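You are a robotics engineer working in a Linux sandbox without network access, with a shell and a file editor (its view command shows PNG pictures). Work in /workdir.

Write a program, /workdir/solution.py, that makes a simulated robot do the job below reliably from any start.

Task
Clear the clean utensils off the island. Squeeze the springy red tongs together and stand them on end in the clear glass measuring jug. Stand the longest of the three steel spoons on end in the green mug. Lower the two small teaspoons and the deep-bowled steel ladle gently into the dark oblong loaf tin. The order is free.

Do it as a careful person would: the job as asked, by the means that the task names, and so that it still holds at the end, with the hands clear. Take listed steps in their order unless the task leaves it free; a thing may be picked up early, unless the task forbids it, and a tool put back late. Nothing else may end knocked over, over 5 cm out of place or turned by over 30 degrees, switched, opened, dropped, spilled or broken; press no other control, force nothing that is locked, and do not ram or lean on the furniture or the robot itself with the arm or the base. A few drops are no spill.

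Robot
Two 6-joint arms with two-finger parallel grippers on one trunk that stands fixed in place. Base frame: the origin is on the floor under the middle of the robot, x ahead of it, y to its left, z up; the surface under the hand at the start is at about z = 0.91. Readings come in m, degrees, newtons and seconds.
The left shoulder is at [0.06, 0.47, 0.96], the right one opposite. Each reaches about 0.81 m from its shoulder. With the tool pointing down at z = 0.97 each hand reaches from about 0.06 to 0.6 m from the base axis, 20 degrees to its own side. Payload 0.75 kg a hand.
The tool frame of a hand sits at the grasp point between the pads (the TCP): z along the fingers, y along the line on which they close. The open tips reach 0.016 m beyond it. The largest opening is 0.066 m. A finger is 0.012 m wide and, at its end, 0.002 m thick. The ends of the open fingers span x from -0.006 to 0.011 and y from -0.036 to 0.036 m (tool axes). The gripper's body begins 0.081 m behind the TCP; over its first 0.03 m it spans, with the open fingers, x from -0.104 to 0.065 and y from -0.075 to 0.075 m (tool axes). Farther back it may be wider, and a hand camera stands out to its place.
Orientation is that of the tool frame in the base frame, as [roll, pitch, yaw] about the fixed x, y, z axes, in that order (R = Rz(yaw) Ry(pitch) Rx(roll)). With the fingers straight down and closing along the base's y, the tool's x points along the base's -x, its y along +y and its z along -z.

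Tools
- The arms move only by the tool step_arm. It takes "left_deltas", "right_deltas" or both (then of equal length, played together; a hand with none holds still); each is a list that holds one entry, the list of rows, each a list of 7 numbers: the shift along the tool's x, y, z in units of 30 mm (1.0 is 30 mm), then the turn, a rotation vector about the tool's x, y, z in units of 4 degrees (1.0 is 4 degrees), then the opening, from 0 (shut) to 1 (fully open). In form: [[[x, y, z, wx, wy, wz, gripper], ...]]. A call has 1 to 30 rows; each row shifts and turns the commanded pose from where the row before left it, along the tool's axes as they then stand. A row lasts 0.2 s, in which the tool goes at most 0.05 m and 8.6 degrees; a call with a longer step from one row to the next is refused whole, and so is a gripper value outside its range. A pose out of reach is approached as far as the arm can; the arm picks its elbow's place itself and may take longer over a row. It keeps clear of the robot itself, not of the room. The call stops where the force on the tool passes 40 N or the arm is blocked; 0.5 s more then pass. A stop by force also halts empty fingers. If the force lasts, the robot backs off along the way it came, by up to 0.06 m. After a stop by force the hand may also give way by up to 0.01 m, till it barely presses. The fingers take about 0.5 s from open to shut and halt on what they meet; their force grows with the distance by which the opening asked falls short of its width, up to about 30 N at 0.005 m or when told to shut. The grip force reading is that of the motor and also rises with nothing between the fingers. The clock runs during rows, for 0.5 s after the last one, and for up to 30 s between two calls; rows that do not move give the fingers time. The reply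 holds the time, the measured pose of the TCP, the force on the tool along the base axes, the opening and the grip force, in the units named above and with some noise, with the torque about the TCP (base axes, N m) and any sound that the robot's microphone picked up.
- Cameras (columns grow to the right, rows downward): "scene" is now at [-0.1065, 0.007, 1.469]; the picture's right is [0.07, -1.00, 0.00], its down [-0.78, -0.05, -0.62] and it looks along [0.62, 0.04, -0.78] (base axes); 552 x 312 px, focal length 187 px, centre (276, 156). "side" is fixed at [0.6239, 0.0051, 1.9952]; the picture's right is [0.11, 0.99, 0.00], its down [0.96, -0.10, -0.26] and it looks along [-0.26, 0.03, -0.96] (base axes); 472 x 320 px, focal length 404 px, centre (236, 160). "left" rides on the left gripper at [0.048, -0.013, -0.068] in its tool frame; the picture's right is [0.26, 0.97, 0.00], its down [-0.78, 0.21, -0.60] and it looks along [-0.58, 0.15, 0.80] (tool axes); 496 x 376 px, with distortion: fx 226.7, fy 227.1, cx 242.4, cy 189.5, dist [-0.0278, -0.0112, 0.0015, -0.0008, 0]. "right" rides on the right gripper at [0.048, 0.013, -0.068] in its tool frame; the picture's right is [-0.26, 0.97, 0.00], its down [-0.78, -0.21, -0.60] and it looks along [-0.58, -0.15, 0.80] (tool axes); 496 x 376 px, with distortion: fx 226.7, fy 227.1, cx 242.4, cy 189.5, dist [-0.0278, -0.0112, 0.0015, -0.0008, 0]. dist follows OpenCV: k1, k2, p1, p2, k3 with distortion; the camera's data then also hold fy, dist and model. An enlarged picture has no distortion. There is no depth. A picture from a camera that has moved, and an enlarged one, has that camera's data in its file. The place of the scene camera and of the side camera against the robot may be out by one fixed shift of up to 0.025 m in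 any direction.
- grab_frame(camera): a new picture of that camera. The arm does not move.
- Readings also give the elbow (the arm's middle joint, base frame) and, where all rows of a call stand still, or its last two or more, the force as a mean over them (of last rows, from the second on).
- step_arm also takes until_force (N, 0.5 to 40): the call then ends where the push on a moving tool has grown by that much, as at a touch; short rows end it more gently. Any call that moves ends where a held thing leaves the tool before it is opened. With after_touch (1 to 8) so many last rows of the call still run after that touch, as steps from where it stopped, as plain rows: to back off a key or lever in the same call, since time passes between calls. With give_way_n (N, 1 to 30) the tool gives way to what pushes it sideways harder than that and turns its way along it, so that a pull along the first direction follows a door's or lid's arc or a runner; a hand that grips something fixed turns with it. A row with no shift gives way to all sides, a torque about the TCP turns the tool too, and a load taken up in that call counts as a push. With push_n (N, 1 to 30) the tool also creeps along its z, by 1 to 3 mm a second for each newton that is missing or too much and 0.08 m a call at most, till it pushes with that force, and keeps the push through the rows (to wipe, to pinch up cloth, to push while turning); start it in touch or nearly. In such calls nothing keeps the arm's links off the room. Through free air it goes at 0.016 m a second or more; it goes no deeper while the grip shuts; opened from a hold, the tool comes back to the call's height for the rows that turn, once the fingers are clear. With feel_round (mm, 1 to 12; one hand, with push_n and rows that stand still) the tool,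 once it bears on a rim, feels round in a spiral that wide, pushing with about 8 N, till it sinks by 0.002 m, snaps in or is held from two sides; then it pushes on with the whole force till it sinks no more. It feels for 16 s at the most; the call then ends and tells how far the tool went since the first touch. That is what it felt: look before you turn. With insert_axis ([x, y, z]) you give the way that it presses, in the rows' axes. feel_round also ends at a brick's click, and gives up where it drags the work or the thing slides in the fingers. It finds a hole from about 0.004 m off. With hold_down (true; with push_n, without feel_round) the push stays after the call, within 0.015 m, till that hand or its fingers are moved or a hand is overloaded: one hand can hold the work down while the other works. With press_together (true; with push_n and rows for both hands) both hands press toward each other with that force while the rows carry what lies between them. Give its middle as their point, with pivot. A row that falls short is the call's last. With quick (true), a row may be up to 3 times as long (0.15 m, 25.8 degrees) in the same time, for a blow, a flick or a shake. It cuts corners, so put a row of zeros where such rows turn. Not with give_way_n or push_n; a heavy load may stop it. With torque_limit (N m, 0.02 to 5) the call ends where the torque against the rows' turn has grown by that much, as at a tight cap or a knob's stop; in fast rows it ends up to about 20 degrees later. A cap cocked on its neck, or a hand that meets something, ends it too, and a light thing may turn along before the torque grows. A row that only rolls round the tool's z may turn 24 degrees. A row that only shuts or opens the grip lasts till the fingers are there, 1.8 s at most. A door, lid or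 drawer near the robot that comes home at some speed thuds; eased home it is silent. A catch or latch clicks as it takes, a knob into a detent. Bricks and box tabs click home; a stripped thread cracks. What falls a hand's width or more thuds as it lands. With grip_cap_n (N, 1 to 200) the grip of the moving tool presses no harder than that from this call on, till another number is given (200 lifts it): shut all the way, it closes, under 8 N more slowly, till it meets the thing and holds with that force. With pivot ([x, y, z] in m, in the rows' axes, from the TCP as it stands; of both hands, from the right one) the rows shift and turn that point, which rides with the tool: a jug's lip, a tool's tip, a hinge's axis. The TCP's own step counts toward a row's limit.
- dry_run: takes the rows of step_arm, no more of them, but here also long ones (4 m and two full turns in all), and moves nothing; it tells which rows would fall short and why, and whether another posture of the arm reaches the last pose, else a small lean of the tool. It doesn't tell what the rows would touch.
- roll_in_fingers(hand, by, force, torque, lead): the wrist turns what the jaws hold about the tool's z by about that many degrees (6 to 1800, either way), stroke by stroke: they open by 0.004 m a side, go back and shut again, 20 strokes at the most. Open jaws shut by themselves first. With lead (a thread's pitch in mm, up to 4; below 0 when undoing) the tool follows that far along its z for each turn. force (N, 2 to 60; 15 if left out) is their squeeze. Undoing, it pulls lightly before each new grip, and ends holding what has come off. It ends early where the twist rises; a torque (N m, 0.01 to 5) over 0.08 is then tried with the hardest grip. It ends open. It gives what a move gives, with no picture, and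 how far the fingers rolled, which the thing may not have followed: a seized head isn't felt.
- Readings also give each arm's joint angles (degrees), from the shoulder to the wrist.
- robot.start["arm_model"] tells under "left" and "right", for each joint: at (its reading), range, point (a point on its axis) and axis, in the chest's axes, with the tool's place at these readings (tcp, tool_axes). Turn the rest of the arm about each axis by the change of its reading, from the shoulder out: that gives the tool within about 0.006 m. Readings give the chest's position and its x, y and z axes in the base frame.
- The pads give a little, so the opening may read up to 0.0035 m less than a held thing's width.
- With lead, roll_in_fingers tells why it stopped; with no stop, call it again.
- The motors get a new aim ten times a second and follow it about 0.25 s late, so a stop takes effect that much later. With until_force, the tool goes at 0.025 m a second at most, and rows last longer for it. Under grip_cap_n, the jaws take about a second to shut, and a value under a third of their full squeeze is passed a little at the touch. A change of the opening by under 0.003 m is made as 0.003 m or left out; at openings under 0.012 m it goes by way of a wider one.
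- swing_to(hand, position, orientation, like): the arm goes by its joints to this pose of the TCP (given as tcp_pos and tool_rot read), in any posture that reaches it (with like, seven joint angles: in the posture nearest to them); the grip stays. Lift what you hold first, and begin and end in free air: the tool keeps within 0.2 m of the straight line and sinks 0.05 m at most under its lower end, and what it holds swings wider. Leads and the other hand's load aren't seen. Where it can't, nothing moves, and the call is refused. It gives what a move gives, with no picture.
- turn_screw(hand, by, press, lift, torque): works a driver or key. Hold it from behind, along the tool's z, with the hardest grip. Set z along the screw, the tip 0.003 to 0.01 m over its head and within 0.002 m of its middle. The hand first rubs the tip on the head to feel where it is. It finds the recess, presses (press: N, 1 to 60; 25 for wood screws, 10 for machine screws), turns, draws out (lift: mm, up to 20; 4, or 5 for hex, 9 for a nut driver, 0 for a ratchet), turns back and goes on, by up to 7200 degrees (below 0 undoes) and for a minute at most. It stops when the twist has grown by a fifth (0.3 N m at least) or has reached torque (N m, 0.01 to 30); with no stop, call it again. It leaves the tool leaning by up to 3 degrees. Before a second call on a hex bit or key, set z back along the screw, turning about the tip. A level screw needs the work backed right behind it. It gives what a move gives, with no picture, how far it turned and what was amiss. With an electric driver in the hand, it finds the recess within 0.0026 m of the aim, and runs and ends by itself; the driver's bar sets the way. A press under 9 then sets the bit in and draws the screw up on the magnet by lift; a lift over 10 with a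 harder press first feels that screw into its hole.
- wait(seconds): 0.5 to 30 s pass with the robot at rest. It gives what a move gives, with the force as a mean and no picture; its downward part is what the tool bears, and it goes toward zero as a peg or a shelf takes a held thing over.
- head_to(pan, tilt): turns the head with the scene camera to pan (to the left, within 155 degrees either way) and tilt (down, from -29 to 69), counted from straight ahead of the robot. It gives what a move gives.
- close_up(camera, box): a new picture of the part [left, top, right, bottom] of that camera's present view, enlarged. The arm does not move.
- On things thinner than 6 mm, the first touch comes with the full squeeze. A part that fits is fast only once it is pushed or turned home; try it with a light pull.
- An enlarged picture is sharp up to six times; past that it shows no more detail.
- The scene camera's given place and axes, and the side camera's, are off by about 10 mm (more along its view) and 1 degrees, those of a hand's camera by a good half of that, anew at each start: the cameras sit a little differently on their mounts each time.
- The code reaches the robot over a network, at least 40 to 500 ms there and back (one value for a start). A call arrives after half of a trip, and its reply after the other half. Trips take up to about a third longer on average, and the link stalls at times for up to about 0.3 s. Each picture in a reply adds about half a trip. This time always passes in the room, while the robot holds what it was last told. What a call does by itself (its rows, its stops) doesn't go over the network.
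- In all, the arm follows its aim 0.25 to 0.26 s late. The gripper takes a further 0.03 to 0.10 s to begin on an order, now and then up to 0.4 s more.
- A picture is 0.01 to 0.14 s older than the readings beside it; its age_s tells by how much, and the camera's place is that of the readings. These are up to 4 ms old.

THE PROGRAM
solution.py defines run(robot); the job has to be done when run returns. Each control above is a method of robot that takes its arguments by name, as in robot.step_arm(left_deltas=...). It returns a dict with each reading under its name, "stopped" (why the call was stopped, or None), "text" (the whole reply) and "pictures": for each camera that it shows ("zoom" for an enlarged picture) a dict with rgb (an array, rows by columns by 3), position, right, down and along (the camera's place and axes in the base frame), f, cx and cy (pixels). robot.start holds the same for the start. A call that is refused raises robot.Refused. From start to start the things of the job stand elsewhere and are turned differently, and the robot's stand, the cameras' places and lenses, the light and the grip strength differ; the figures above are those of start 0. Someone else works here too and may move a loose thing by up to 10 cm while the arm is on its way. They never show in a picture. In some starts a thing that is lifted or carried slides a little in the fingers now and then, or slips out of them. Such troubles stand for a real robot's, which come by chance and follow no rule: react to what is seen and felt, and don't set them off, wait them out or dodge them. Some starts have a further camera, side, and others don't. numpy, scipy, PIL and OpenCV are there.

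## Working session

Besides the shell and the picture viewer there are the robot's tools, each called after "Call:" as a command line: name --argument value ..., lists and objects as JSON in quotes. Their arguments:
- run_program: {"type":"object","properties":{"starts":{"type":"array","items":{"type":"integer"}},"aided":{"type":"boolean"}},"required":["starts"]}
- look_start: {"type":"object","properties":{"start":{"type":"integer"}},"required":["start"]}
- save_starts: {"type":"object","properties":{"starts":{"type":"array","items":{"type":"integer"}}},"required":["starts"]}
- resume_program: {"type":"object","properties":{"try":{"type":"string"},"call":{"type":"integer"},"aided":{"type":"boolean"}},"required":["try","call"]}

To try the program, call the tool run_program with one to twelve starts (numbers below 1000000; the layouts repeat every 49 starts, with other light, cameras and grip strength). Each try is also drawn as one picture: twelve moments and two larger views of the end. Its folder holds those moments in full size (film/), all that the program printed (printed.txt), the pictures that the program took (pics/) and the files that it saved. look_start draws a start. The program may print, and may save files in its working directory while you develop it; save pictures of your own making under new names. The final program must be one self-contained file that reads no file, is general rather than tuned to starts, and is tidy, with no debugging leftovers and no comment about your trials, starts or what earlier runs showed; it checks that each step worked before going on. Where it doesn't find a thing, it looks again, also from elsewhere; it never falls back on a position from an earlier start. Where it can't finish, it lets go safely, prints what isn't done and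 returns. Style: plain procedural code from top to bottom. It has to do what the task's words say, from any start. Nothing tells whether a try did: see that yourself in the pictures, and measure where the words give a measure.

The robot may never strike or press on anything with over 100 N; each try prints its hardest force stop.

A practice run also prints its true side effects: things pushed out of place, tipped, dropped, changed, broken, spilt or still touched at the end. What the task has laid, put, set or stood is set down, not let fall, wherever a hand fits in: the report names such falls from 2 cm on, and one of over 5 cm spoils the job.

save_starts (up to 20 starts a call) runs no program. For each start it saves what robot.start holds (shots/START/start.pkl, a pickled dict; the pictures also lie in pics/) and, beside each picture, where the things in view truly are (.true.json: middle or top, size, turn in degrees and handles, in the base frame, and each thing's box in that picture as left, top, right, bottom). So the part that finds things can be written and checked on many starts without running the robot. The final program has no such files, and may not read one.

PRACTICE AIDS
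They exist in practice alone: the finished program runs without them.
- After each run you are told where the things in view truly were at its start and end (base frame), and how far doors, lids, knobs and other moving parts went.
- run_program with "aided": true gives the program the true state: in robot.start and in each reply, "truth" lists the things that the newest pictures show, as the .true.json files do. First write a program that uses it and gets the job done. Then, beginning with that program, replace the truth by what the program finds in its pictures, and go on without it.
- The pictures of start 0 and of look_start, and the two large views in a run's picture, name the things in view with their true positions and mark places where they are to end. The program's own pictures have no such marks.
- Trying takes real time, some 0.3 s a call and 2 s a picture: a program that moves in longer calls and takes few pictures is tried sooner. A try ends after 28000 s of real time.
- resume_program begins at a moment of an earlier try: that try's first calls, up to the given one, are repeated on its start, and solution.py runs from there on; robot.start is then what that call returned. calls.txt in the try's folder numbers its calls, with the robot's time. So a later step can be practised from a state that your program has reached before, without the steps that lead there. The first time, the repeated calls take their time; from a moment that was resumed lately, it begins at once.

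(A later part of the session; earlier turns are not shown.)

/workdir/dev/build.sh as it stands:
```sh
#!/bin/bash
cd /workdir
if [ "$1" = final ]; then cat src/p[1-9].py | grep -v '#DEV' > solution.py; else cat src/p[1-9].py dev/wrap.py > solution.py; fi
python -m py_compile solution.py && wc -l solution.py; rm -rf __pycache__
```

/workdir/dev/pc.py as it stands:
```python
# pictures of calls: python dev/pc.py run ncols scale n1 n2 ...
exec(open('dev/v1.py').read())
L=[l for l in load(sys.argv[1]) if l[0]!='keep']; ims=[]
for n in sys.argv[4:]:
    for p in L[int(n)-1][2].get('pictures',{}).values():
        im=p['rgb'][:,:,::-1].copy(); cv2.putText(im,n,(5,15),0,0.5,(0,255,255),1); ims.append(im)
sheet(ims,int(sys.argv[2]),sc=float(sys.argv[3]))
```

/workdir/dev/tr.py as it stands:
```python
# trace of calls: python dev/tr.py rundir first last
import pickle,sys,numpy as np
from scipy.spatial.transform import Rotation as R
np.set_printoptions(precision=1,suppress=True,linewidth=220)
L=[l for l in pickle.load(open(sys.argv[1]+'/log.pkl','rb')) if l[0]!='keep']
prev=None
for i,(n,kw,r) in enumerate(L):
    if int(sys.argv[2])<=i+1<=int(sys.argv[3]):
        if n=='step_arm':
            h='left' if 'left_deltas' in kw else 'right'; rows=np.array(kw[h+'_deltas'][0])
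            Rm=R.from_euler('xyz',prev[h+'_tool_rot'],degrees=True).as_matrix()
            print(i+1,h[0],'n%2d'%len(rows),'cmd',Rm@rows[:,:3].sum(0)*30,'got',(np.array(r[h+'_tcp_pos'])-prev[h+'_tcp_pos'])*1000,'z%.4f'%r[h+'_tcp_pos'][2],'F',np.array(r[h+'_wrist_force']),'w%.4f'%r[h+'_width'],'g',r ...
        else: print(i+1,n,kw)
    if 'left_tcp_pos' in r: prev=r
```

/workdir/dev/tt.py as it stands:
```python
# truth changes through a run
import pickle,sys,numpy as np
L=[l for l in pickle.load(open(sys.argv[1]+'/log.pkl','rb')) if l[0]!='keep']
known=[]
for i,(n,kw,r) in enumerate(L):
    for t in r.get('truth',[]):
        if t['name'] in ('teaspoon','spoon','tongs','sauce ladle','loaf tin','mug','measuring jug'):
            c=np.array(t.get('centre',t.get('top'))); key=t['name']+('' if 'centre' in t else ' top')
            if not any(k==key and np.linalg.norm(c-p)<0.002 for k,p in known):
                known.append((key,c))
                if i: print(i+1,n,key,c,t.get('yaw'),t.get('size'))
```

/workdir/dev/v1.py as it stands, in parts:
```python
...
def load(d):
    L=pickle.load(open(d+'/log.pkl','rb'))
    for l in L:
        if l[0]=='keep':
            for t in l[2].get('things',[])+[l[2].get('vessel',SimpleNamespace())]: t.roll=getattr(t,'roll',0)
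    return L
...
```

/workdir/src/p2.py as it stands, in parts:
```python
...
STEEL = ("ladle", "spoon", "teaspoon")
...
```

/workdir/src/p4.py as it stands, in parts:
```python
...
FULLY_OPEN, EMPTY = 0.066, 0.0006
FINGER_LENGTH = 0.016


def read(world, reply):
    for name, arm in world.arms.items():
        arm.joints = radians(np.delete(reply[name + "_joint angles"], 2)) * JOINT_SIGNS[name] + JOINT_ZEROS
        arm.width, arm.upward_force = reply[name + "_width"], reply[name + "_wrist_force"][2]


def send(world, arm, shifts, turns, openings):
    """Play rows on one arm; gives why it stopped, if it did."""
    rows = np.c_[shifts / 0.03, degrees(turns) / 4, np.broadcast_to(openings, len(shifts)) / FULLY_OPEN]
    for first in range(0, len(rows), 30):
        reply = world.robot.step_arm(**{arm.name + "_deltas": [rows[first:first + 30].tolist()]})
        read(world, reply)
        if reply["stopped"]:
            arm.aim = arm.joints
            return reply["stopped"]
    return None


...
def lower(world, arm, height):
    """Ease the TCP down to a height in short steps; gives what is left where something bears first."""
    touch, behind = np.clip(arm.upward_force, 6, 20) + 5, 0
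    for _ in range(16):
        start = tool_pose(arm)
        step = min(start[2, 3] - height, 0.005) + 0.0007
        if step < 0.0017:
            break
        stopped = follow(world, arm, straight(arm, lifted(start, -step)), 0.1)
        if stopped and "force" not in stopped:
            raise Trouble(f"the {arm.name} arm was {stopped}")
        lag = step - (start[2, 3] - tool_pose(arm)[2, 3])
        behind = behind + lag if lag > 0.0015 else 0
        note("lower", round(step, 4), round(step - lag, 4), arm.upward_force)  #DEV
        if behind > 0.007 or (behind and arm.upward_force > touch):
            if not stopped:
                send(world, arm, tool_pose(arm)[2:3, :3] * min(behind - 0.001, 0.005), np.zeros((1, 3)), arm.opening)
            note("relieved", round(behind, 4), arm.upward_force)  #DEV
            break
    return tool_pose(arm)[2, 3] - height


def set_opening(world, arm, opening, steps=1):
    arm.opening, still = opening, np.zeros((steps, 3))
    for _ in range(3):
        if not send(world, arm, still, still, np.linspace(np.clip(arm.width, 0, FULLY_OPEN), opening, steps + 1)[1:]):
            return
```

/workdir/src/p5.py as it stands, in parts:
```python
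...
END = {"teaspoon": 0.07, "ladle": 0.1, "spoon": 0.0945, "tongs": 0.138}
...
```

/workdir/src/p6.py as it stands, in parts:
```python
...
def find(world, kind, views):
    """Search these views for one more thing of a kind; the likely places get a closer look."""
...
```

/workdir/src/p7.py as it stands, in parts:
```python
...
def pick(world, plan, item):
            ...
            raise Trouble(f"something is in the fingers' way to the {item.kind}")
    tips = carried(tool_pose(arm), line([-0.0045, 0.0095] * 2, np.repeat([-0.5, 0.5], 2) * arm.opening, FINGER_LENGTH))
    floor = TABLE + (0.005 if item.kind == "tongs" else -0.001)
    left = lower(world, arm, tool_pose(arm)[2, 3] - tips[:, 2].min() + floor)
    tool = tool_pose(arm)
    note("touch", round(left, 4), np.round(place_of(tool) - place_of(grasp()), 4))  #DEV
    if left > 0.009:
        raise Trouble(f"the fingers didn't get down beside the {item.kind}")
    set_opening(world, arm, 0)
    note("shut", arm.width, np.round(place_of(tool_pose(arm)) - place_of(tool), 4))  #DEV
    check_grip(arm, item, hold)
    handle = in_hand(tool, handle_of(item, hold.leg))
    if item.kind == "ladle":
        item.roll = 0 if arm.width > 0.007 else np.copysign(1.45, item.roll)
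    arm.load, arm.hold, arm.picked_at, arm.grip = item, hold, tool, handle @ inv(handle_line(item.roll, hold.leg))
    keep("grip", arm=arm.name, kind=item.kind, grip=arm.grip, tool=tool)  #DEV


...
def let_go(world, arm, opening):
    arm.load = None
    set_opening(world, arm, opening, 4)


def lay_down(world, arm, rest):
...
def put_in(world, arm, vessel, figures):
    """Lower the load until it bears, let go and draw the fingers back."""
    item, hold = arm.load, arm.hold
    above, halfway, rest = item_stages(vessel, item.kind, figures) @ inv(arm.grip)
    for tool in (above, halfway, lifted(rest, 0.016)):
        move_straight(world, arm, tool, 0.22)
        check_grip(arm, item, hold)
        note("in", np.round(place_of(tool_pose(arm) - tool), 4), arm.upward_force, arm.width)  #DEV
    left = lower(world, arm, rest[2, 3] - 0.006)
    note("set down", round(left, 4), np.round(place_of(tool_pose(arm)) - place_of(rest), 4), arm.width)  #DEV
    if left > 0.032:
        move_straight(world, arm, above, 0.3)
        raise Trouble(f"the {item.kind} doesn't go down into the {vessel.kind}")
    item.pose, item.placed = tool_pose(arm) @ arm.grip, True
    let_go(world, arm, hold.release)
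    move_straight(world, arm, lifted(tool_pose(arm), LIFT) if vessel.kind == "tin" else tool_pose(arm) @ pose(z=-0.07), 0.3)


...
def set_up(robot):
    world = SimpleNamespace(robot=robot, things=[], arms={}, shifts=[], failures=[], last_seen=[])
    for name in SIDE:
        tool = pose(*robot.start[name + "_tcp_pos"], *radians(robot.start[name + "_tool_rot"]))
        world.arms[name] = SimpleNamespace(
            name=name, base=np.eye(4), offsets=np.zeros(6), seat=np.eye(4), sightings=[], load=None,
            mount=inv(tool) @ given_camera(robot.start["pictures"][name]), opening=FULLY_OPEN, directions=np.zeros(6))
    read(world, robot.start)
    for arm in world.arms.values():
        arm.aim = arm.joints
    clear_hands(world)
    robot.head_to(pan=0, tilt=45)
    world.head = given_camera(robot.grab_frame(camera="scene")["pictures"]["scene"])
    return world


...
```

```bash
cd /workdir && for s in 33 16; do grep -E ' (plan|held|TROUBLE|STOP|inside|shift|placing|set|shut|relieved) ' runs/009_start$s/notes.txt | cut -c1-150; echo; done; cat runs/009_start{0,33,16}/notes.txt | grep ' there ' | awk '{print $3,$4,$5,$6}' | sort | awk '{a[$1]=a[$1]" "$2"/"$3} END{for(k in a) print k, substr(a[k],1,200)}'
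```

```text
49 plan teaspoon 17.3 7.8 ('left', 0, (-0.025), array([-26.,  12.,  -1.]))
58 TROUBLE the teaspoon is not where it was
64 plan teaspoon 8.9 6.3 ('right', 1, (-0.0), array([23., 15., -2.]))
79 shut 0.002 [ 0.001  -0.0005  0.0001]
82 held teaspoon 0 0.002 0.81 0.77 [ 1.  0.  1. -0.]
82 placing 3.0 [-0.002  0.016  0.089  0.085  3.14 ]
85 held teaspoon 0 0.002 0.97 0.87 [-2.  1.  1. -2.]
92 relieved 0.0047 9.3
92 set down 0.011 [0.0009 0.0033 0.005 ] 0.002
96 inside teaspoon 0.64 [ 0.001 -0.002 -0.107 -0.067 -0.389]
100 plan teaspoon 26.8 15.2 ('left', 0, (-0.027), array([-27.,  16.,  -0.]))
100 shift teaspoon [0.55  0.198 0.91 ] [ 0.48  -0.002  0.91 ] 7.8 ('left', 0, 0, array([-0.045, -0.34 ,  0.123,  0.01 ]))
110 relieved 0.0025 10.1
111 shut 0.0074 [ 0.0002  0.     -0.0004]
121 plan teaspoon 5.2 2.9 ('right', 1, (-0.011), array([20.,  6., -2.]))
135 relieved 0.0021 8.4
136 shut 0.0053 [0.0003 0.0002 0.0006]
139 held teaspoon 0 0.0052 0.87 0.81 [-2.  1.  1.  1.]
139 placing 1.6 [ 0.001 -0.017  0.035 -0.087  3.137]
142 held teaspoon 0 0.005 1.01 0.91 [ 1. -1.  3.  1.]
149 relieved 0.0046 7.7
149 set down 0.0096 [ 0.0014 -0.      0.0036] 0.002
153 inside teaspoon 0.61 [ 0.002  0.029  0.031  0.076 -0.356]
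157 plan ladle 0.3 0.0 ('right', 1, (-0.012), array([0., 0., 0.]))
172 relieved 0.0063 6.3
173 shut 0.0123 [-0.0013  0.0007  0.    ]
176 held ladle 0 0.0123 1.05 0.88 [-5. -3. -1. -1.]
176 placing 0.4 [-0.    -0.     0.001  0.006  0.001]
179 held ladle 0 0.0123 0.93 0.89 [-4. -1.  1.  2.]
186 relieved 0.008 3.5
186 set down 0.0122 [-0.0008  0.0038  0.0062] 0.0123
190 inside ladle 0.53 [ 0.008 -0.028 -0.055 -0.633 -0.116]
194 plan spoon 1.1 0.4 ('left', 0, (-0.03), array([-6.,  0.,  0.]))
209 shut 0.0084 [-0.002  -0.001   0.0004]
212 held spoon 0 0.0084 1.15 1.03 [-1.  0. -3. -1.]
212 placing 0.7 [-0.7    0.385 -0.   ]
215 held spoon 0 0.0084 1.28 0.97 [ 1. -1.  4.  1.]
225 relieved 0.0091 4.2
225 set down 0.0005 [ 0.0003 -0.0003 -0.0055] 0.0083
230 inside spoon 0.44 [0.274 0.139 0.134]
233 plan tongs 25.2 19.3 ('right', 1, (-0.042), array([  5., -15.,   1.]))
233 shift tongs [ 0.502 -0.233  0.91 ] [ 0.542 -0.203  0.91 ] 0.3 ('right', 0, 1, array([ 0.007,  0.021, -0.034,  0.003]))
241 shut 0.0034 [ 0.0006 -0.0007 -0.0005]
251 plan tongs 5.4 0.2 ('right', 1, (-0.017), array([2., 2., 0.]))
265 shut 0.0113 [-0.001  -0.0005 -0.0015]
268 held tongs 0 0.0113 1.4 1.27 [-8.  1. -2.  1.]
268 placing 4.2 [ 0.815  0.181 -0.002]
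272 held tongs 0 0.0115 1.05 0.98 [ 2. -1.  0. -0.]
279 relieved 0.008 5.3
279 set down 0.0117 [-0.0023  0.0016  0.0057] 0.0115
284 inside tongs 0.91 [ 0.076 -0.014 -0.003]

47 plan teaspoon 1.5 0.0 ('left', 1, (-0.01), array([-0., -1.,  0.]))
62 shut 0.0056 [-0.     -0.0004 -0.0005]
63 STOP stopped in row 7 (left hand): the held thing left the tool; the commanded pose is now the measured one
63 TROUBLE the left arm was stopped in row 7 (left hand): the held thing left the tool; the commanded pose is now the measured one
69 plan teaspoon 1.6 0.0 ('left', 0, (-0.007), array([1., 1., 0.]))
84 shut 0.0053 [0. 0. 0.]
87 held teaspoon 0 0.0053 1.35 1.18 [-3. -1. -1. -0.]
87 placing 1.7 [0.001 0.016 0.006 0.122 0.002]
90 held teaspoon 0 0.0053 1.09 1.01 [ 1. -2.  1.  1.]
97 relieved 0.0045 10.9
97 set down 0.0094 [ 0.0006 -0.0014  0.0034] 0.0053
101 inside teaspoon 0.73 [-0.001 -0.001  0.049  0.421  0.052]
105 plan teaspoon 1.6 0.0 ('left', 1, (-0.007), array([-2., -1.,  0.]))
120 shut 0.0056 [ 0.0011 -0.0001 -0.    ]
123 held teaspoon 0 0.0056 1.15 1.02 [-1. -1. -3.  1.]
123 placing 1.9 [-0.001 -0.015 -0.003 -0.144  3.149]
126 held teaspoon 0 0.0056 1.02 0.96 [-0. -0. -0. -2.]
133 relieved 0.0059 5.5
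133 set down 0.0104 [0.0021 0.0014 0.0044] 0.0056
137 inside teaspoon 0.68 [ 0.    -0.005 -0.049  0.092  0.002]
141 plan ladle 2.9 2.2 ('right', 1, (0.01), array([17.,  3., -1.]))
156 relieved 0.0033 8.6
157 shut 0.0118 [ 0.0001 -0.0003 -0.0006]
160 held ladle 0 0.0118 1.03 0.89 [-6.  0. -2. -2.]
160 placing 0.3 [0.    0.    0.    0.    3.142]
163 held ladle 0 0.0118 1.01 0.99 [-2.  1. -0. -1.]
171 relieved 0.0054 2.9
171 set down 0.0094 [0.0009 0.0016 0.0034] 0.0115
175 inside ladle 0.66 [-0.003 -0.002 -0.008 -0.027 -0.032]
179 plan spoon 1.0 0.3 ('left', 1, (-0.03), array([-5.,  1.,  0.]))
194 shut 0.009 [0. 0. 0.]
197 held spoon 0 0.009 1.27 1.11 [ 3. -0. -2. -1.]
197 placing 1.0 [-0.096  0.388  0.   ]
200 held spoon 0 0.009 1.16 0.97 [-2.  2.  2.  0.]
208 set down 0.0003 [-0.0004 -0.0009 -0.0057] 0.0087
213 inside spoon 0.44 [0.082 0.152 0.053]
216 plan tongs 62.6 52.4 ('left', 0, (-0.049), array([-4., -8.,  5.]))
216 shift tongs [ 0.475 -0.051  0.91 ] [0.505 0.029 0.91 ] 9.1 ('right', 1, -1, array([ 0.027,  0.385,  0.205, -0.001]))
220 TROUBLE the tongs is not where it was
225 plan tongs 38.8 29.2 ('left', 0, (-0.059), array([ 0.,  6., -6.]))
225 shift tongs [ 0.415 -0.07   0.91 ] [0.505 0.04  0.91 ] 9.4 ('right', 1, -1, array([ 0.02 ,  0.37 ,  0.254, -0.006]))
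234 shut 0.0034 [ 0.0003 -0.0001 -0.0003]
246 plan tongs 17.2 8.7 ('left', 0, (-0.031), array([-3.,  6.,  1.]))
259 shut 0.0121 [-0.0007 -0.0003 -0.0006]
262 held tongs 0 0.0121 1.32 1.28 [-1.  1. -0.  0.]
262 placing 15.1 [-0.468  0.011  0.   ]
265 held tongs 0 0.0121 1.01 0.73 [-3. -1.  1. -4.]
273 relieved 0.0076 3.8
273 set down 0.0083 [0.0009 0.0028 0.0023] 0.0121
278 inside tongs 0.85 [ 0.092  0.011 -0.021]

tin  0.65/0.83 0.65/1.0 0.66/1.0 0.67/0.79 0.67/0.83 0.67/1.0 0.67/1.0 0.67/1.0 0.68/1.0 0.7/0.9 0.7/0.92 0.7/1.0 0.71/0.88 0.73/0.83 0.73/1.0 0.73/1.0 0.74/1.0 0.75/1.0 0.75/1.0 0.75/1.0 0.75/1.0 0.77/0.
tongs  0.86/0.83 0.87/0.77 0.87/0.83 0.87/0.83 0.87/0.83 0.87/0.83 0.92/0.64 0.92/0.64 0.92/0.64 0.93/0.64 0.93/0.64 0.93/0.64 0.93/0.71 0.93/0.73 0.93/0.73 0.93/0.73 0.93/0.73
ladle  0.56/1.0 0.56/1.0 0.56/1.0 0.57/1.0 0.57/1.0 0.61/1.0 0.61/1.0 0.62/1.0 0.62/1.0
teaspoon  0.6/1.0 0.63/1.0 0.66/1.0 0.67/1.0 0.67/1.0 0.69/1.0
spoon  0.66/0.88 0.67/0.88 0.67/0.88 0.7/1.0 0.7/1.0 0.71/0.7 0.71/0.7 0.71/0.7 0.71/0.7 0.71/1.0 0.71/1.0 0.71/1.0
jug  0.55/1.0 0.57/1.0 0.57/1.0 0.57/1.0 0.57/1.0 0.58/1.0 0.58/1.0 0.58/1.0 0.59/1.0 0.61/1.0 0.64/1.0 0.67/1.0 0.67/1.0 0.67/1.0 0.67/1.0 0.67/1.0 0.67/1.0 0.69/1.0 0.7/1.0 0.7/1.0 0.7/1.0
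mug  0.86/1.0 0.86/1.0 0.86/1.0 0.86/1.0 0.86/1.0 0.86/1.0 0.86/1.0 0.86/1.0 0.87/1.0 0.87/1.0 0.87/1.0 0.87/1.0 0.88/0.96 0.88/1.0 0.88/1.0
```

```bash
cd /workdir && sed -n '/^148 /,/^160 /p' runs/009_start0/notes.txt | cut -c1-150; python dev/tr.py runs/009_start0 148 160; python dev/tt.py runs/009_start0 | sed -n '/^14[0-9]/,/^16[2-9]/p'; python dev/tt.py runs/009_start16 | grep tin; python dev/pc.py runs/009_start0 3 1.2 81 122 146 147 160
```

```text
148 held ladle 0 0.0126 1.09 0.94 [1. 1. 2. 1.]
148 there tin 0.73 0.83 0.0001
149 in [-0.0014  0.002  -0.0002] 1.4 0.0126
150 in [ 0.0038 -0.0016  0.0002] 5.5 0.0126
151 in [-0.0037  0.0031 -0.    ] 3.8 0.0126
152 lower 0.0057 0.0052 6.9
153 lower 0.0057 0.0046 5.3
154 lower 0.0057 0.0046 11.9
155 lower 0.0057 -0.0005 22.4
156 relieved 0.0062 10.1
156 set down 0.0081 [-0.0035  0.0053  0.0021] 0.0
160 inside ladle 0.51 [ 0.004 -0.024 -0.071  0.037  0.036]
148 close_up {'camera': 'left', 'box': [137, 94, 263, 189]}
149 r n 3 cmd [0.3 1.1 0.9] got [-1.1  2.9  0.8] z1.0271 F [9.1 9.8 1.4] w0.0126 g 29.7 t2.2  
150 r n 7 cmd [  4.8  -2.  -63.4] got [  5.5  -3.1 -49.9] z0.9772 F [1.4 0.9 5.5] w0.0126 g 30.1 t2.0  
151 r n 5 cmd [ -7.    5.  -28.5] got [ -6.7   4.6 -29.3] z0.9479 F [ 1.2 -0.2  3.8] w0.0126 g 30.1 t1.8  
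152 r n 4 cmd [ 0.1 -0.  -5.6] got [-0.3  0.4 -4.6] z0.9433 F [1.8 0.8 6.9] w0.0115 g 29.9 t1.4  
153 r n 4 cmd [ 0.2 -0.  -5.6] got [-0.4  1.2 -5. ] z0.9383 F [1.1 1.9 5.3] w0.0000 g 29.4 t1.4  
154 r n 4 cmd [ 0.2 -0.  -5.6] got [ 1.1  0.6 -4. ] z0.9343 F [ 0.7  0.4 11.9] w0.0000 g 29.3 t1.5  
155 r n 4 cmd [ 0.2 -0.1 -5.6] got [ 0.2 -0.1 -0.2] z0.9341 F [ 2.4  2.7 22.4] w0.0000 g 29.4 t1.4  
156 r n 1 cmd [ 0.5 -0.4  5. ] got [-0.1  0.   0. ] z0.9341 F [-5.1 -3.2 10.1] w0.0000 g 29.3 t0.9  
157 r n 4 cmd [0. 0. 0.] got [ 3.1 -0.6  0.2] z0.9343 F [1.2 0.7 9.7] w0.0241 g 0.1 t1.8  
158 r n10 cmd [  2.8   2.5 127.9] got [ -1.7  -0.8 111.1] z1.0454 F [-0.6 -0.8 -8. ] w0.0244 g 0.1 t2.7  
159 r n 1 cmd [0. 0. 0.] got [ 0.2 -0.1  0.3] z1.0457 F [-1.6 -0.4 -8.7] w0.0659 g 0.0 t1.0  
160 grab_frame {'camera': 'right'}
143 step_arm sauce ladle [ 0.532 -0.356  1.046] 71.0 [0.201, 0.056, 0.059]
146 step_arm sauce ladle [ 0.302 -0.183  1.036] 89.0 [0.201, 0.056, 0.059]
149 step_arm sauce ladle [ 0.3   -0.181  1.036] 90.0 [0.201, 0.056, 0.059]
150 step_arm sauce ladle [ 0.305 -0.184  0.987] 90.0 [0.201, 0.056, 0.059]
151 step_arm sauce ladle [ 0.298 -0.18   0.957] 89.0 [0.201, 0.056, 0.059]
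152 step_arm teaspoon [ 0.313 -0.181  0.921] 91.0 [0.14, 0.029, 0.014]
152 step_arm sauce ladle [ 0.3   -0.18   0.953] 87.0 [0.201, 0.056, 0.059]
153 step_arm teaspoon [ 0.291 -0.148  0.921] 84.0 [0.14, 0.029, 0.014]
153 step_arm loaf tin [ 0.313 -0.179  0.945] -96.0 [0.25, 0.13, 0.07]
153 step_arm teaspoon [ 0.334 -0.171  0.944] 114.0 [0.14, 0.029, 0.014]
153 step_arm sauce ladle [ 0.315 -0.183  0.938] 77.0 [0.201, 0.056, 0.059]
154 step_arm teaspoon [ 0.326 -0.182  0.921] 107.0 [0.14, 0.029, 0.014]
154 step_arm sauce ladle [ 0.316 -0.182  0.935] 78.0 [0.201, 0.056, 0.059]
157 step_arm teaspoon [ 0.284 -0.147  0.921] 81.0 [0.14, 0.029, 0.014]
157 step_arm loaf tin [ 0.31  -0.179  0.945] -97.0 [0.25, 0.13, 0.07]
157 step_arm teaspoon [ 0.324 -0.182  0.921] 107.0 [0.14, 0.029, 0.014]
157 step_arm sauce ladle [ 0.31  -0.181  0.936] 79.0 [0.201, 0.056, 0.059]
179 step_arm spoon [0.388 0.03  0.919] -89.0 [0.189, 0.039, 0.018]
180 step_arm spoon [0.391 0.029 1.032] -91.0 [0.189, 0.039, 0.018]
182 close_up spoon [0.391 0.029 1.034] -91.0 [0.189, 0.039, 0.018]
183 step_arm spoon [0.665 0.013 1.118] 146.0 [0.189, 0.039, 0.018]
187 step_arm spoon [0.659 0.012 1.048] 145.0 [0.189, 0.039, 0.018]
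188 step_arm spoon [0.659 0.02  1.024] 147.0 [0.189, 0.039, 0.018]
189 step_arm spoon [0.659 0.02  1.017] 147.0 [0.189, 0.039, 0.018]
190 step_arm spoon [0.659 0.02  1.012] 147.0 [0.189, 0.039, 0.018]
191 step_arm spoon [0.659 0.02  1.008] 146.0 [0.189, 0.039, 0.018]
194 step_arm spoon [0.66  0.022 1.008] 151.0 [0.189, 0.039, 0.018]
195 step_arm spoon [0.666 0.016 0.993] 151.0 [0.189, 0.039, 0.018]
217 step_arm tongs [ 0.434 -0.32   0.925] 87.0 [0.269, 0.045, 0.03]
218 step_arm tongs [ 0.436 -0.327  1.035] 86.0 [0.269, 0.045, 0.03]
221 step_arm tongs [ 0.604 -0.168  1.182] 160.0 [0.269, 0.045, 0.03]
224 step_arm tongs [ 0.604 -0.176  1.182] 160.0 [0.269, 0.045, 0.03]
225 step_arm tongs [ 0.604 -0.173  1.096] 159.0 [0.269, 0.045, 0.03]
226 step_arm tongs [ 0.608 -0.177  1.061] 159.0 [0.269, 0.045, 0.03]
227 step_arm tongs [ 0.61  -0.177  1.057] 158.0 [0.269, 0.045, 0.03]
228 step_arm tongs [ 0.61  -0.178  1.052] 158.0 [0.269, 0.045, 0.03]
232 step_arm tongs [ 0.624 -0.186  1.049] -174.0 [0.269, 0.045, 0.03]
236 step_arm loaf tin [0.353 0.073 0.945] -87.0 [0.25, 0.13, 0.07]
```

View /workdir/dev/m.png

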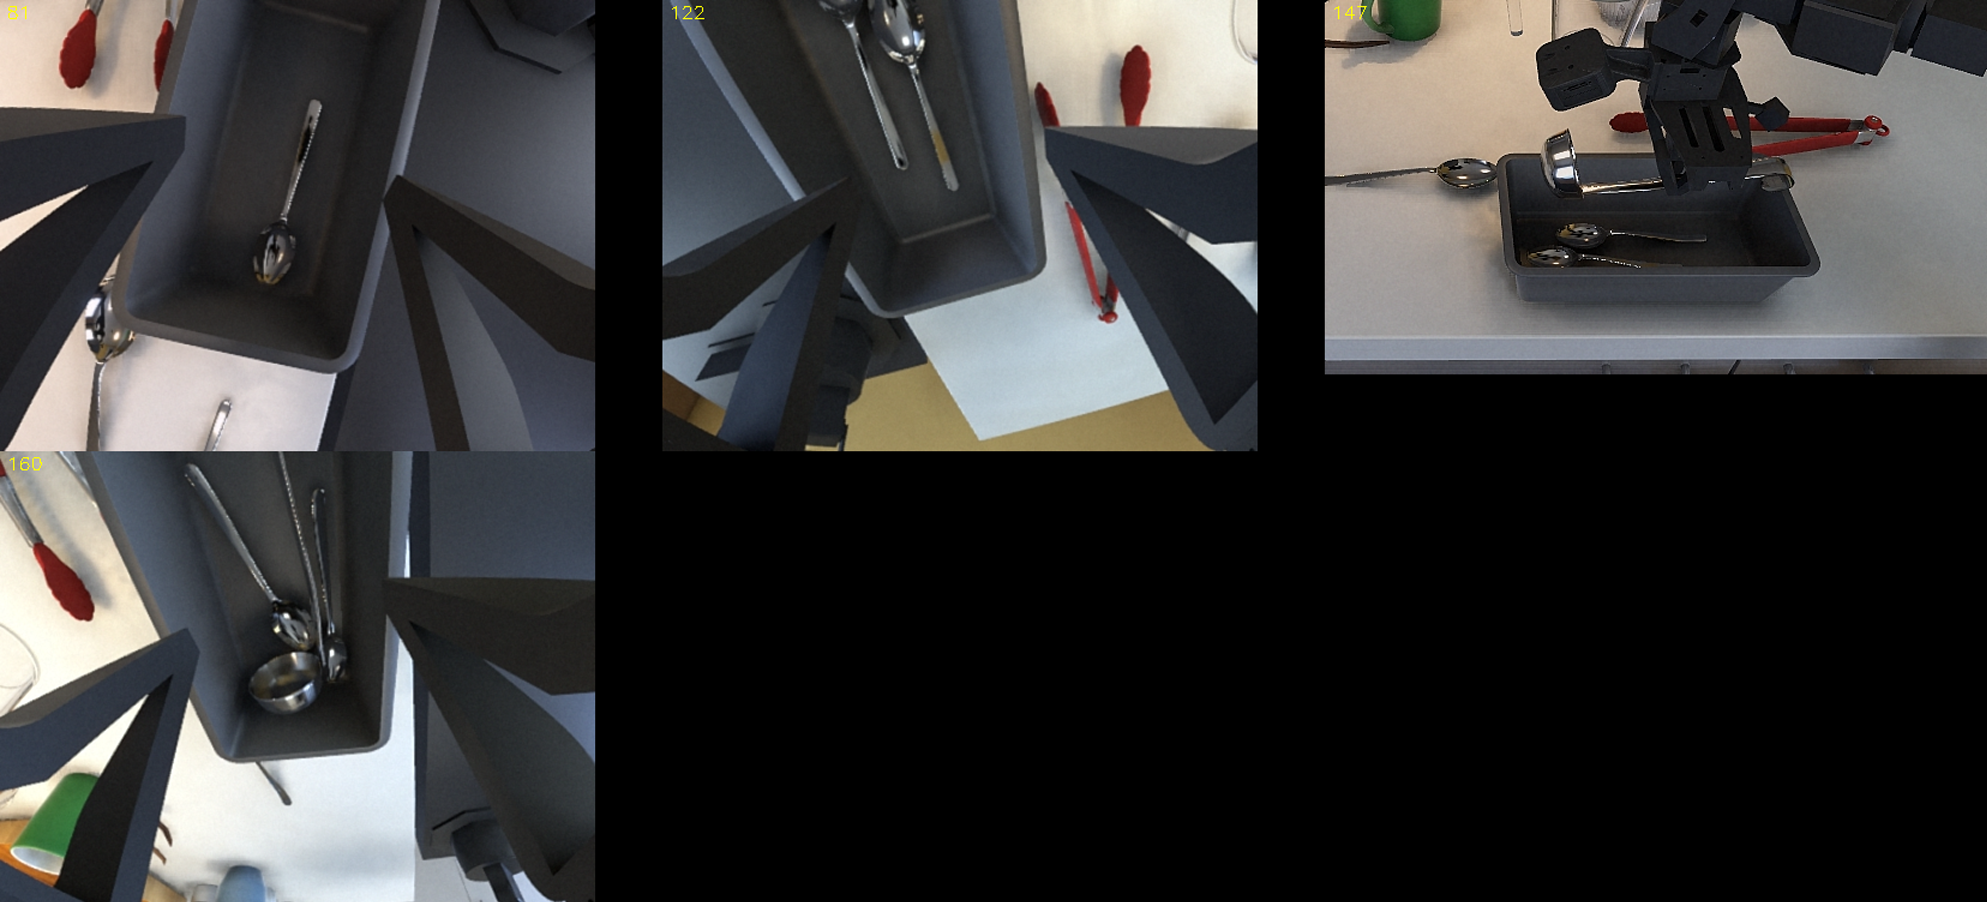

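```bash
cd /workdir && python - <<'E'
s=open('src/p4.py').read()
s=s.replace('''world.robot.step_arm(**{arm.name + "_deltas": [rows[first:first + 30].tolist()]})''','''world.robot.step_arm(grip_cap_n=arm.squeeze, **{arm.name + "_deltas": [rows[first:first + 30].tolist()]})''')
s=s.replace("FINGER_LENGTH = 0.016\n","FIRM, GENTLE = 200, 7\nFINGER_LENGTH = 0.016\n")
s=s.replace('''    """Ease the TCP down to a height in short steps; gives what is left where something bears first."""
    touch, behind = np.clip(arm.upward_force, 6, 20) + 5, 0
''','''    """Ease the TCP down to a height in short steps; gives what is left where something bears first.
    A flat handle is held gently meanwhile, so that it can't snap over between the fingers."""
    touch, behind, width = np.clip(arm.upward_force, 6, 20) + 5, 0, arm.width
    if arm.load and arm.load.kind in STEEL:
        arm.squeeze = GENTLE
''')
s=s.replace("        if step < 0.0017:\n","        if step < 0.0017 or (arm.load and arm.width < width - 0.001):\n")
s=s.replace("arm.upward_force)  #DEV\n        if behind","arm.upward_force, arm.width)  #DEV\n        if behind")
s=s.replace("    arm.opening, still = opening, np.zeros((steps, 3))\n","    arm.opening, arm.squeeze, still = opening, FIRM if opening == 0 else arm.squeeze, np.zeros((steps, 3))\n")
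open('src/p4.py','w').write(s)
s=open('src/p7.py').read()
s=s.replace("sightings=[], load=None,","sightings=[], load=None, squeeze=FIRM,")
s=s.replace('''    arm.load = None
    set_opening(world, arm, opening, 4)
''','''    set_opening(world, arm, opening, 4)
    arm.load, arm.squeeze = None, FIRM
''')
s=s.replace('''    if left > 0.032:
''','''    if left > 0.032:
        arm.squeeze = FIRM
''')
open('src/p7.py','w').write(s)
s=open('src/p4.py').read()
s=s.replace("    arm.opening, arm.squeeze, still = opening, FIRM if opening == 0 else arm.squeeze, np.zeros((steps, 3))\n","    arm.opening, still = opening, np.zeros((steps, 3))\n")
open('src/p4.py','w').write(s)
s=open('src/p7.py').read()
s=s.replace('''    if left > 0.032:
        arm.squeeze = FIRM
''','''    if left > 0.032:
        arm.squeeze = FIRM
''')
s=s.replace("    set_opening(world, arm, 0)\n","    arm.squeeze = FIRM\n    set_opening(world, arm, 0)\n").replace('''    set_opening(world, arm, opening, 4)
    arm.load, arm.squeeze = None, FIRM
''','''    arm.load = None
    set_opening(world, arm, opening, 4)
''')
open('src/p7.py','w').write(s)
E
dev/build.sh; cat > dev/sm.sh <<'E'
#!/bin/bash
for d in "$@"; do echo "== $d"; grep -E 'TROUBLE|STOP|shift|Error|find.*(left|right)' $d/notes.txt | cut -c1-170; awk '$2=="inside"{printf "%s %s; ",$3,$4} $2=="set"{printf "left %s w%s; ",$4,$NF} END{print ""}' $d/notes.txt; done
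E
```

```text
1413 solution.py
```

Call:
run_program --starts '[0,15,20,43,41,2]' --aided true

```text
start 0: the program ran to its end; ended at 363 s after 230 calls; force stops 0; side effects: none; picture: runs/010_start0/film.png
truly, at the start (base frame, m): tongs middle [0.419, -0.321, 0.925], turned 94.0 degrees; measuring jug top [0.58, -0.18, 0.917], turned -90.0 degrees; spoon middle [0.39, 0.03, 0.919], turned -90.0 degrees; mug top [0.641, 0.025, 0.917], turned 138.0 degrees; teaspoon middle [0.483, 0.143, 0.917], turned 97.0 degrees; loaf tin middle [0.3, -0.18, 0.945], turned -90.0 degrees; teaspoon middle [0.307, 0.083, 0.917], turned 82.0 degrees; sauce ladle middle [0.532, -0.356, 0.94], turned 72.0 degrees; torch gas knob middle [0.525, 0.595, 1.058], turned to 0.0 degrees (shut 0.0, open 90.0); torch igniter middle [0.514, 0.624, 1.03], slid to -0.0 (shut 0.0, open 0.005); kitchen torch middle [0.535, 0.569, 0.98], turned -70.0 degrees; baked custard middle [0.56, 0.465, 0.934], turned -60.0 degrees; measuring jug middle [0.58, -0.157, 0.969], turned -90.0 degrees; sugar bowl middle [0.545, 0.35, 0.946], turned -90.0 degrees; kitchen timer dial middle [0.665, 0.43, 0.958], turned to 0.0 degrees (shut 0.0, open 355.0); kitchen timer middle [0.665, 0.43, 0.927], turned -100.0 degrees
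truly, at the end (base frame, m): tongs middle [0.624, -0.189, 1.049], turned -177.0 degrees; measuring jug top [0.58, -0.18, 0.917], turned -90.0 degrees; spoon middle [0.666, 0.016, 0.992], turned 158.0 degrees; mug top [0.641, 0.025, 0.917], turned 138.0 degrees; teaspoon middle [0.282, -0.151, 0.921], turned 95.0 degrees; loaf tin middle [0.301, -0.18, 0.945], turned -90.0 degrees; teaspoon middle [0.315, -0.176, 0.924], turned 93.0 degrees; sauce ladle middle [0.302, -0.18, 0.945], turned 88.0 degrees; torch gas knob middle [0.525, 0.595, 1.058], turned to 0.0 degrees (shut 0.0, open 90.0); kitchen torch middle [0.535, 0.569, 0.98], turned -70.0 degrees; sugar bowl middle [0.545, 0.35, 0.946], turned -90.0 degrees; baked custard middle [0.56, 0.465, 0.934], turned -60.0 degrees
truly, parts that move: torch gas knob turns from 0 (shut) to 90 (open) degrees: 0 at the start, 0 to 0 on the way, 0 at the end; torch igniter slides from 0 (shut) to 5 (open) mm: -0 at the start, -0 to -0 on the way, -0 at the end; kitchen timer dial turns from 0 (shut) to 355 (open) degrees: 0 at the start, 0 to 0 on the way, 0 at the end

start 15: the program ran to its end; ended at 439 s after 251 calls; force stops 0; side effects: none; picture: runs/010_start15/film.png
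truly, at the start (base frame, m): tongs middle [0.532, -0.209, 0.925], turned 100.0 degrees; measuring jug top [0.68, -0.08, 0.917], turned -90.0 degrees; spoon middle [0.519, 0.115, 0.919], turned -101.0 degrees; mug top [0.725, 0.121, 0.917], turned 151.0 degrees; teaspoon middle [0.464, 0.296, 0.917], turned 24.0 degrees; loaf tin middle [0.4, -0.08, 0.945], turned -90.0 degrees; teaspoon middle [0.376, 0.146, 0.917], turned -70.0 degrees; sauce ladle middle [0.65, -0.319, 0.94], turned 91.0 degrees
truly, at the end (base frame, m): tongs middle [0.69, -0.097, 1.053], turned 140.0 degrees; measuring jug top [0.68, -0.08, 0.917], turned -90.0 degrees; spoon middle [0.751, 0.118, 0.992], turned 172.0 degrees; mug top [0.725, 0.121, 0.917], turned 151.0 degrees; teaspoon middle [0.418, -0.065, 0.921], turned -80.0 degrees; loaf tin middle [0.398, -0.08, 0.945], turned -89.0 degrees; teaspoon middle [0.374, -0.073, 0.921], turned -92.0 degrees; sauce ladle middle [0.409, -0.081, 0.94], turned 83.0 degrees; torch gas knob middle [0.625, 0.695, 1.058], turned to 0.0 degrees (shut 0.0, open 90.0); sugar bowl middle [0.645, 0.45, 0.946], turned -90.0 degrees
truly, parts that move: torch gas knob turns from 0 (shut) to 90 (open) degrees: 0 at the start, 0 to 0 on the way, 0 at the end; kitchen timer dial turns from 0 (shut) to 355 (open) degrees: 0 at the start, 0 to 0 on the way, 0 at the end; torch igniter slides from 0 (shut) to 5 (open) mm: -0 at the start, -0 to -0 on the way, -0 at the end
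Setback: the teaspoon is not where it was.

start 20: the program ran to its end; ended at 554 s after 294 calls; force stops 0; side effects: none; picture: runs/010_start20/film.png
truly, at the start (base frame, m): tongs middle [0.409, -0.196, 0.925], turned -88.0 degrees; measuring jug top [0.58, -0.13, 0.917], turned -90.0 degrees; spoon middle [0.335, 0.085, 0.919], turned -162.0 degrees; mug top [0.608, 0.041, 0.917], turned 142.0 degrees; teaspoon middle [0.469, 0.04, 0.917], turned 80.0 degrees; loaf tin middle [0.3, -0.13, 0.945], turned -90.0 degrees; teaspoon middle [0.352, 0.236, 0.917], turned -22.0 degrees; sauce ladle middle [0.529, -0.318, 0.94], turned -109.0 degrees; torch gas knob middle [0.525, 0.645, 1.058], turned to 0.0 degrees (shut 0.0, open 90.0); kitchen torch middle [0.535, 0.619, 0.98], turned -70.0 degrees; sugar bowl middle [0.545, 0.4, 0.946], turned -90.0 degrees; baked custard middle [0.56, 0.515, 0.934], turned -60.0 degrees; measuring jug middle [0.58, -0.107, 0.969], turned -90.0 degrees; kitchen timer dial middle [0.665, 0.48, 0.958], turned to 0.0 degrees (shut 0.0, open 355.0); kitchen timer middle [0.665, 0.48, 0.927], turned -100.0 degrees; ramekin middle [0.668, -0.197, 0.934], turned 12.0 degrees
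truly, at the end (base frame, m): tongs middle [0.616, -0.104, 1.049], turned -130.0 degrees; measuring jug top [0.58, -0.13, 0.917], turned -90.0 degrees; spoon middle [0.633, 0.031, 0.993], turned 160.0 degrees; mug top [0.608, 0.041, 0.917], turned 142.0 degrees; teaspoon middle [0.283, -0.128, 0.921], turned 108.0 degrees; loaf tin middle [0.301, -0.13, 0.945], turned -90.0 degrees; teaspoon middle [0.331, -0.122, 0.921], turned -90.0 degrees; sauce ladle middle [0.294, -0.131, 0.935], turned -80.0 degrees; torch gas knob middle [0.525, 0.645, 1.058], turned to 0.0 degrees (shut 0.0, open 90.0); sugar bowl middle [0.545, 0.4, 0.946], turned -90.0 degrees; kitchen torch middle [0.535, 0.619, 0.98], turned -70.0 degrees; baked custard middle [0.56, 0.515, 0.934], turned -60.0 degrees
truly, parts that move: torch gas knob turns from 0 (shut) to 90 (open) degrees: 0 at the start, 0 to 0 on the way, 0 at the end; kitchen timer dial turns from 0 (shut) to 355 (open) degrees: 0 at the start, 0 to 0 on the way, 0 at the end; torch igniter slides from 0 (shut) to 5 (open) mm: -0 at the start, -0 to -0 on the way, -0 at the end
Setback: the right arm was stopped in row 1 (right hand): the held thing left the tool; the commanded pose is now the measured one.
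Setback: the right arm was stopped in row 5 (right hand): the held thing left the tool; the commanded pose is now the measured one.

start 43: the program ran to its end; ended at 457 s after 296 calls; force stops 0; side effects: none; picture: runs/010_start43/film.png
truly, at the start (base frame, m): tongs middle [0.46, -0.08, 0.925], turned -89.0 degrees; measuring jug top [0.63, -0.03, 0.917], turned -90.0 degrees; spoon middle [0.455, 0.211, 0.919], turned 101.0 degrees; mug top [0.611, 0.212, 0.917], turned 16.0 degrees; teaspoon middle [0.513, 0.343, 0.917], turned 175.0 degrees; loaf tin middle [0.35, -0.03, 0.945], turned -90.0 degrees; teaspoon middle [0.332, 0.28, 0.917], turned 170.0 degrees; sauce ladle middle [0.529, -0.305, 0.94], turned 90.0 degrees; mug middle [0.628, 0.217, 0.957], turned 16.0 degrees
truly, at the end (base frame, m): tongs middle [0.663, -0.004, 1.05], turned -127.0 degrees; measuring jug top [0.63, -0.03, 0.917], turned -90.0 degrees; spoon middle [0.634, 0.198, 0.993], turned 144.0 degrees; mug top [0.611, 0.212, 0.917], turned 16.0 degrees; teaspoon middle [0.373, -0.025, 0.921], turned 88.0 degrees; loaf tin middle [0.351, -0.03, 0.945], turned -90.0 degrees; teaspoon middle [0.32, -0.03, 0.921], turned -82.0 degrees; sauce ladle middle [0.346, -0.027, 0.944], turned 90.0 degrees; sugar bowl middle [0.595, 0.5, 0.946], turned -90.0 degrees; torch gas knob middle [0.575, 0.745, 1.058], turned to 0.0 degrees (shut 0.0, open 90.0)
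truly, parts that move: torch gas knob turns from 0 (shut) to 90 (open) degrees: 0 at the start, 0 to 0 on the way, 0 at the end; kitchen timer dial turns from 0 (shut) to 355 (open) degrees: 0 at the start, 0 to 0 on the way, 0 at the end
Setback: the left arm was stopped in row 7 (left hand): the held thing left the tool; the commanded pose is now the measured one.
Setback: the left arm was stopped in row 7 (left hand): the held thing left the tool; the commanded pose is now the measured one.

start 41: the program ran to its end; ended at 481 s after 248 calls; force stops 0; side effects: none; picture: runs/010_start41/film.png
truly, at the start (base frame, m): tongs middle [0.405, -0.101, 0.925], turned 89.0 degrees; measuring jug top [0.638, 0.091, 0.917], turned 7.0 degrees; spoon middle [0.39, 0.23, 0.919], turned -90.0 degrees; mug top [0.66, 0.265, 0.917], turned -99.0 degrees; teaspoon middle [0.505, 0.32, 0.917], turned 84.0 degrees; loaf tin middle [0.286, 0.034, 0.945], turned -88.0 degrees; teaspoon middle [0.308, 0.313, 0.917], turned 58.0 degrees; sauce ladle middle [0.556, -0.115, 0.94], turned 87.0 degrees; measuring jug middle [0.615, 0.088, 0.969], turned 7.0 degrees; split vanilla pod middle [0.605, 0.329, 0.912], turned -98.0 degrees; mug middle [0.657, 0.247, 0.957], turned -99.0 degrees
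truly, at the end (base frame, m): tongs middle [0.657, 0.051, 1.049], turned 129.0 degrees; measuring jug top [0.638, 0.091, 0.917], turned 7.0 degrees; spoon middle [0.687, 0.268, 0.993], turned 179.0 degrees; mug top [0.66, 0.265, 0.917], turned -99.0 degrees; teaspoon middle [0.263, 0.026, 0.921], turned 93.0 degrees; loaf tin middle [0.287, 0.033, 0.945], turned -88.0 degrees; teaspoon middle [0.306, 0.035, 0.921], turned 91.0 degrees; sauce ladle middle [0.273, 0.031, 0.942], turned 97.0 degrees; sugar bowl middle [0.545, 0.55, 0.946], turned -90.0 degrees
truly, parts that move: kitchen timer dial turns from 0 (shut) to 355 (open) degrees: 0 at the start, 0 to 0 on the way, 0 at the end

start 2: the program ran to its end; ended at 378 s after 228 calls; force stops 0; side effects: none; picture: runs/010_start2/film.png
truly, at the start (base frame, m): tongs middle [0.405, -0.235, 0.925], turned 90.0 degrees; measuring jug top [0.544, -0.131, 0.917], turned 93.0 degrees; spoon middle [0.39, 0.08, 0.919], turned -90.0 degrees; mug top [0.652, 0.092, 0.917], turned -112.0 degrees; teaspoon middle [0.484, 0.065, 0.917], turned 43.0 degrees; loaf tin middle [0.3, -0.13, 0.945], turned -90.0 degrees; teaspoon middle [0.333, 0.183, 0.917], turned -95.0 degrees; sauce ladle middle [0.48, -0.355, 0.94], turned -86.0 degrees; torch gas knob middle [0.525, 0.645, 1.058], turned to 0.0 degrees (shut 0.0, open 90.0); measuring jug middle [0.545, -0.154, 0.969], turned 93.0 degrees; kitchen torch middle [0.534, 0.619, 0.98], turned -70.0 degrees; sugar bowl middle [0.545, 0.4, 0.946], turned -90.0 degrees; baked custard middle [0.56, 0.515, 0.934], turned -60.0 degrees; kitchen timer dial middle [0.665, 0.48, 0.958], turned to 0.0 degrees (shut 0.0, open 355.0); kitchen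 timer middle [0.665, 0.48, 0.927], turned -100.0 degrees; ramekin middle [0.668, -0.197, 0.934], turned 12.0 degrees
truly, at the end (base frame, m): tongs middle [0.588, -0.126, 1.049], turned -159.0 degrees; measuring jug top [0.544, -0.131, 0.917], turned 93.0 degrees; spoon middle [0.677, 0.083, 0.993], turned 165.0 degrees; mug top [0.652, 0.092, 0.917], turned -112.0 degrees; teaspoon middle [0.32, -0.11, 0.921], turned -81.0 degrees; loaf tin middle [0.3, -0.13, 0.945], turned -90.0 degrees; teaspoon middle [0.274, -0.126, 0.921], turned -85.0 degrees; sauce ladle middle [0.316, -0.13, 0.941], turned -88.0 degrees; sugar bowl middle [0.545, 0.4, 0.946], turned -90.0 degrees; kitchen torch middle [0.534, 0.619, 0.98], turned -70.0 degrees; baked custard middle [0.56, 0.515, 0.934], turned -60.0 degrees
truly, parts that move: torch gas knob turns from 0 (shut) to 90 (open) degrees: 0 at the start, 0 to 0 on the way, 0 at the end; kitchen timer dial turns from 0 (shut) to 355 (open) degrees: 0 at the start, 0 to 0 on the way, 0 at the end; torch igniter slides from 0 (shut) to 5 (open) mm: -0 at the start, -0 to -0 on the way, -0 at the end
```

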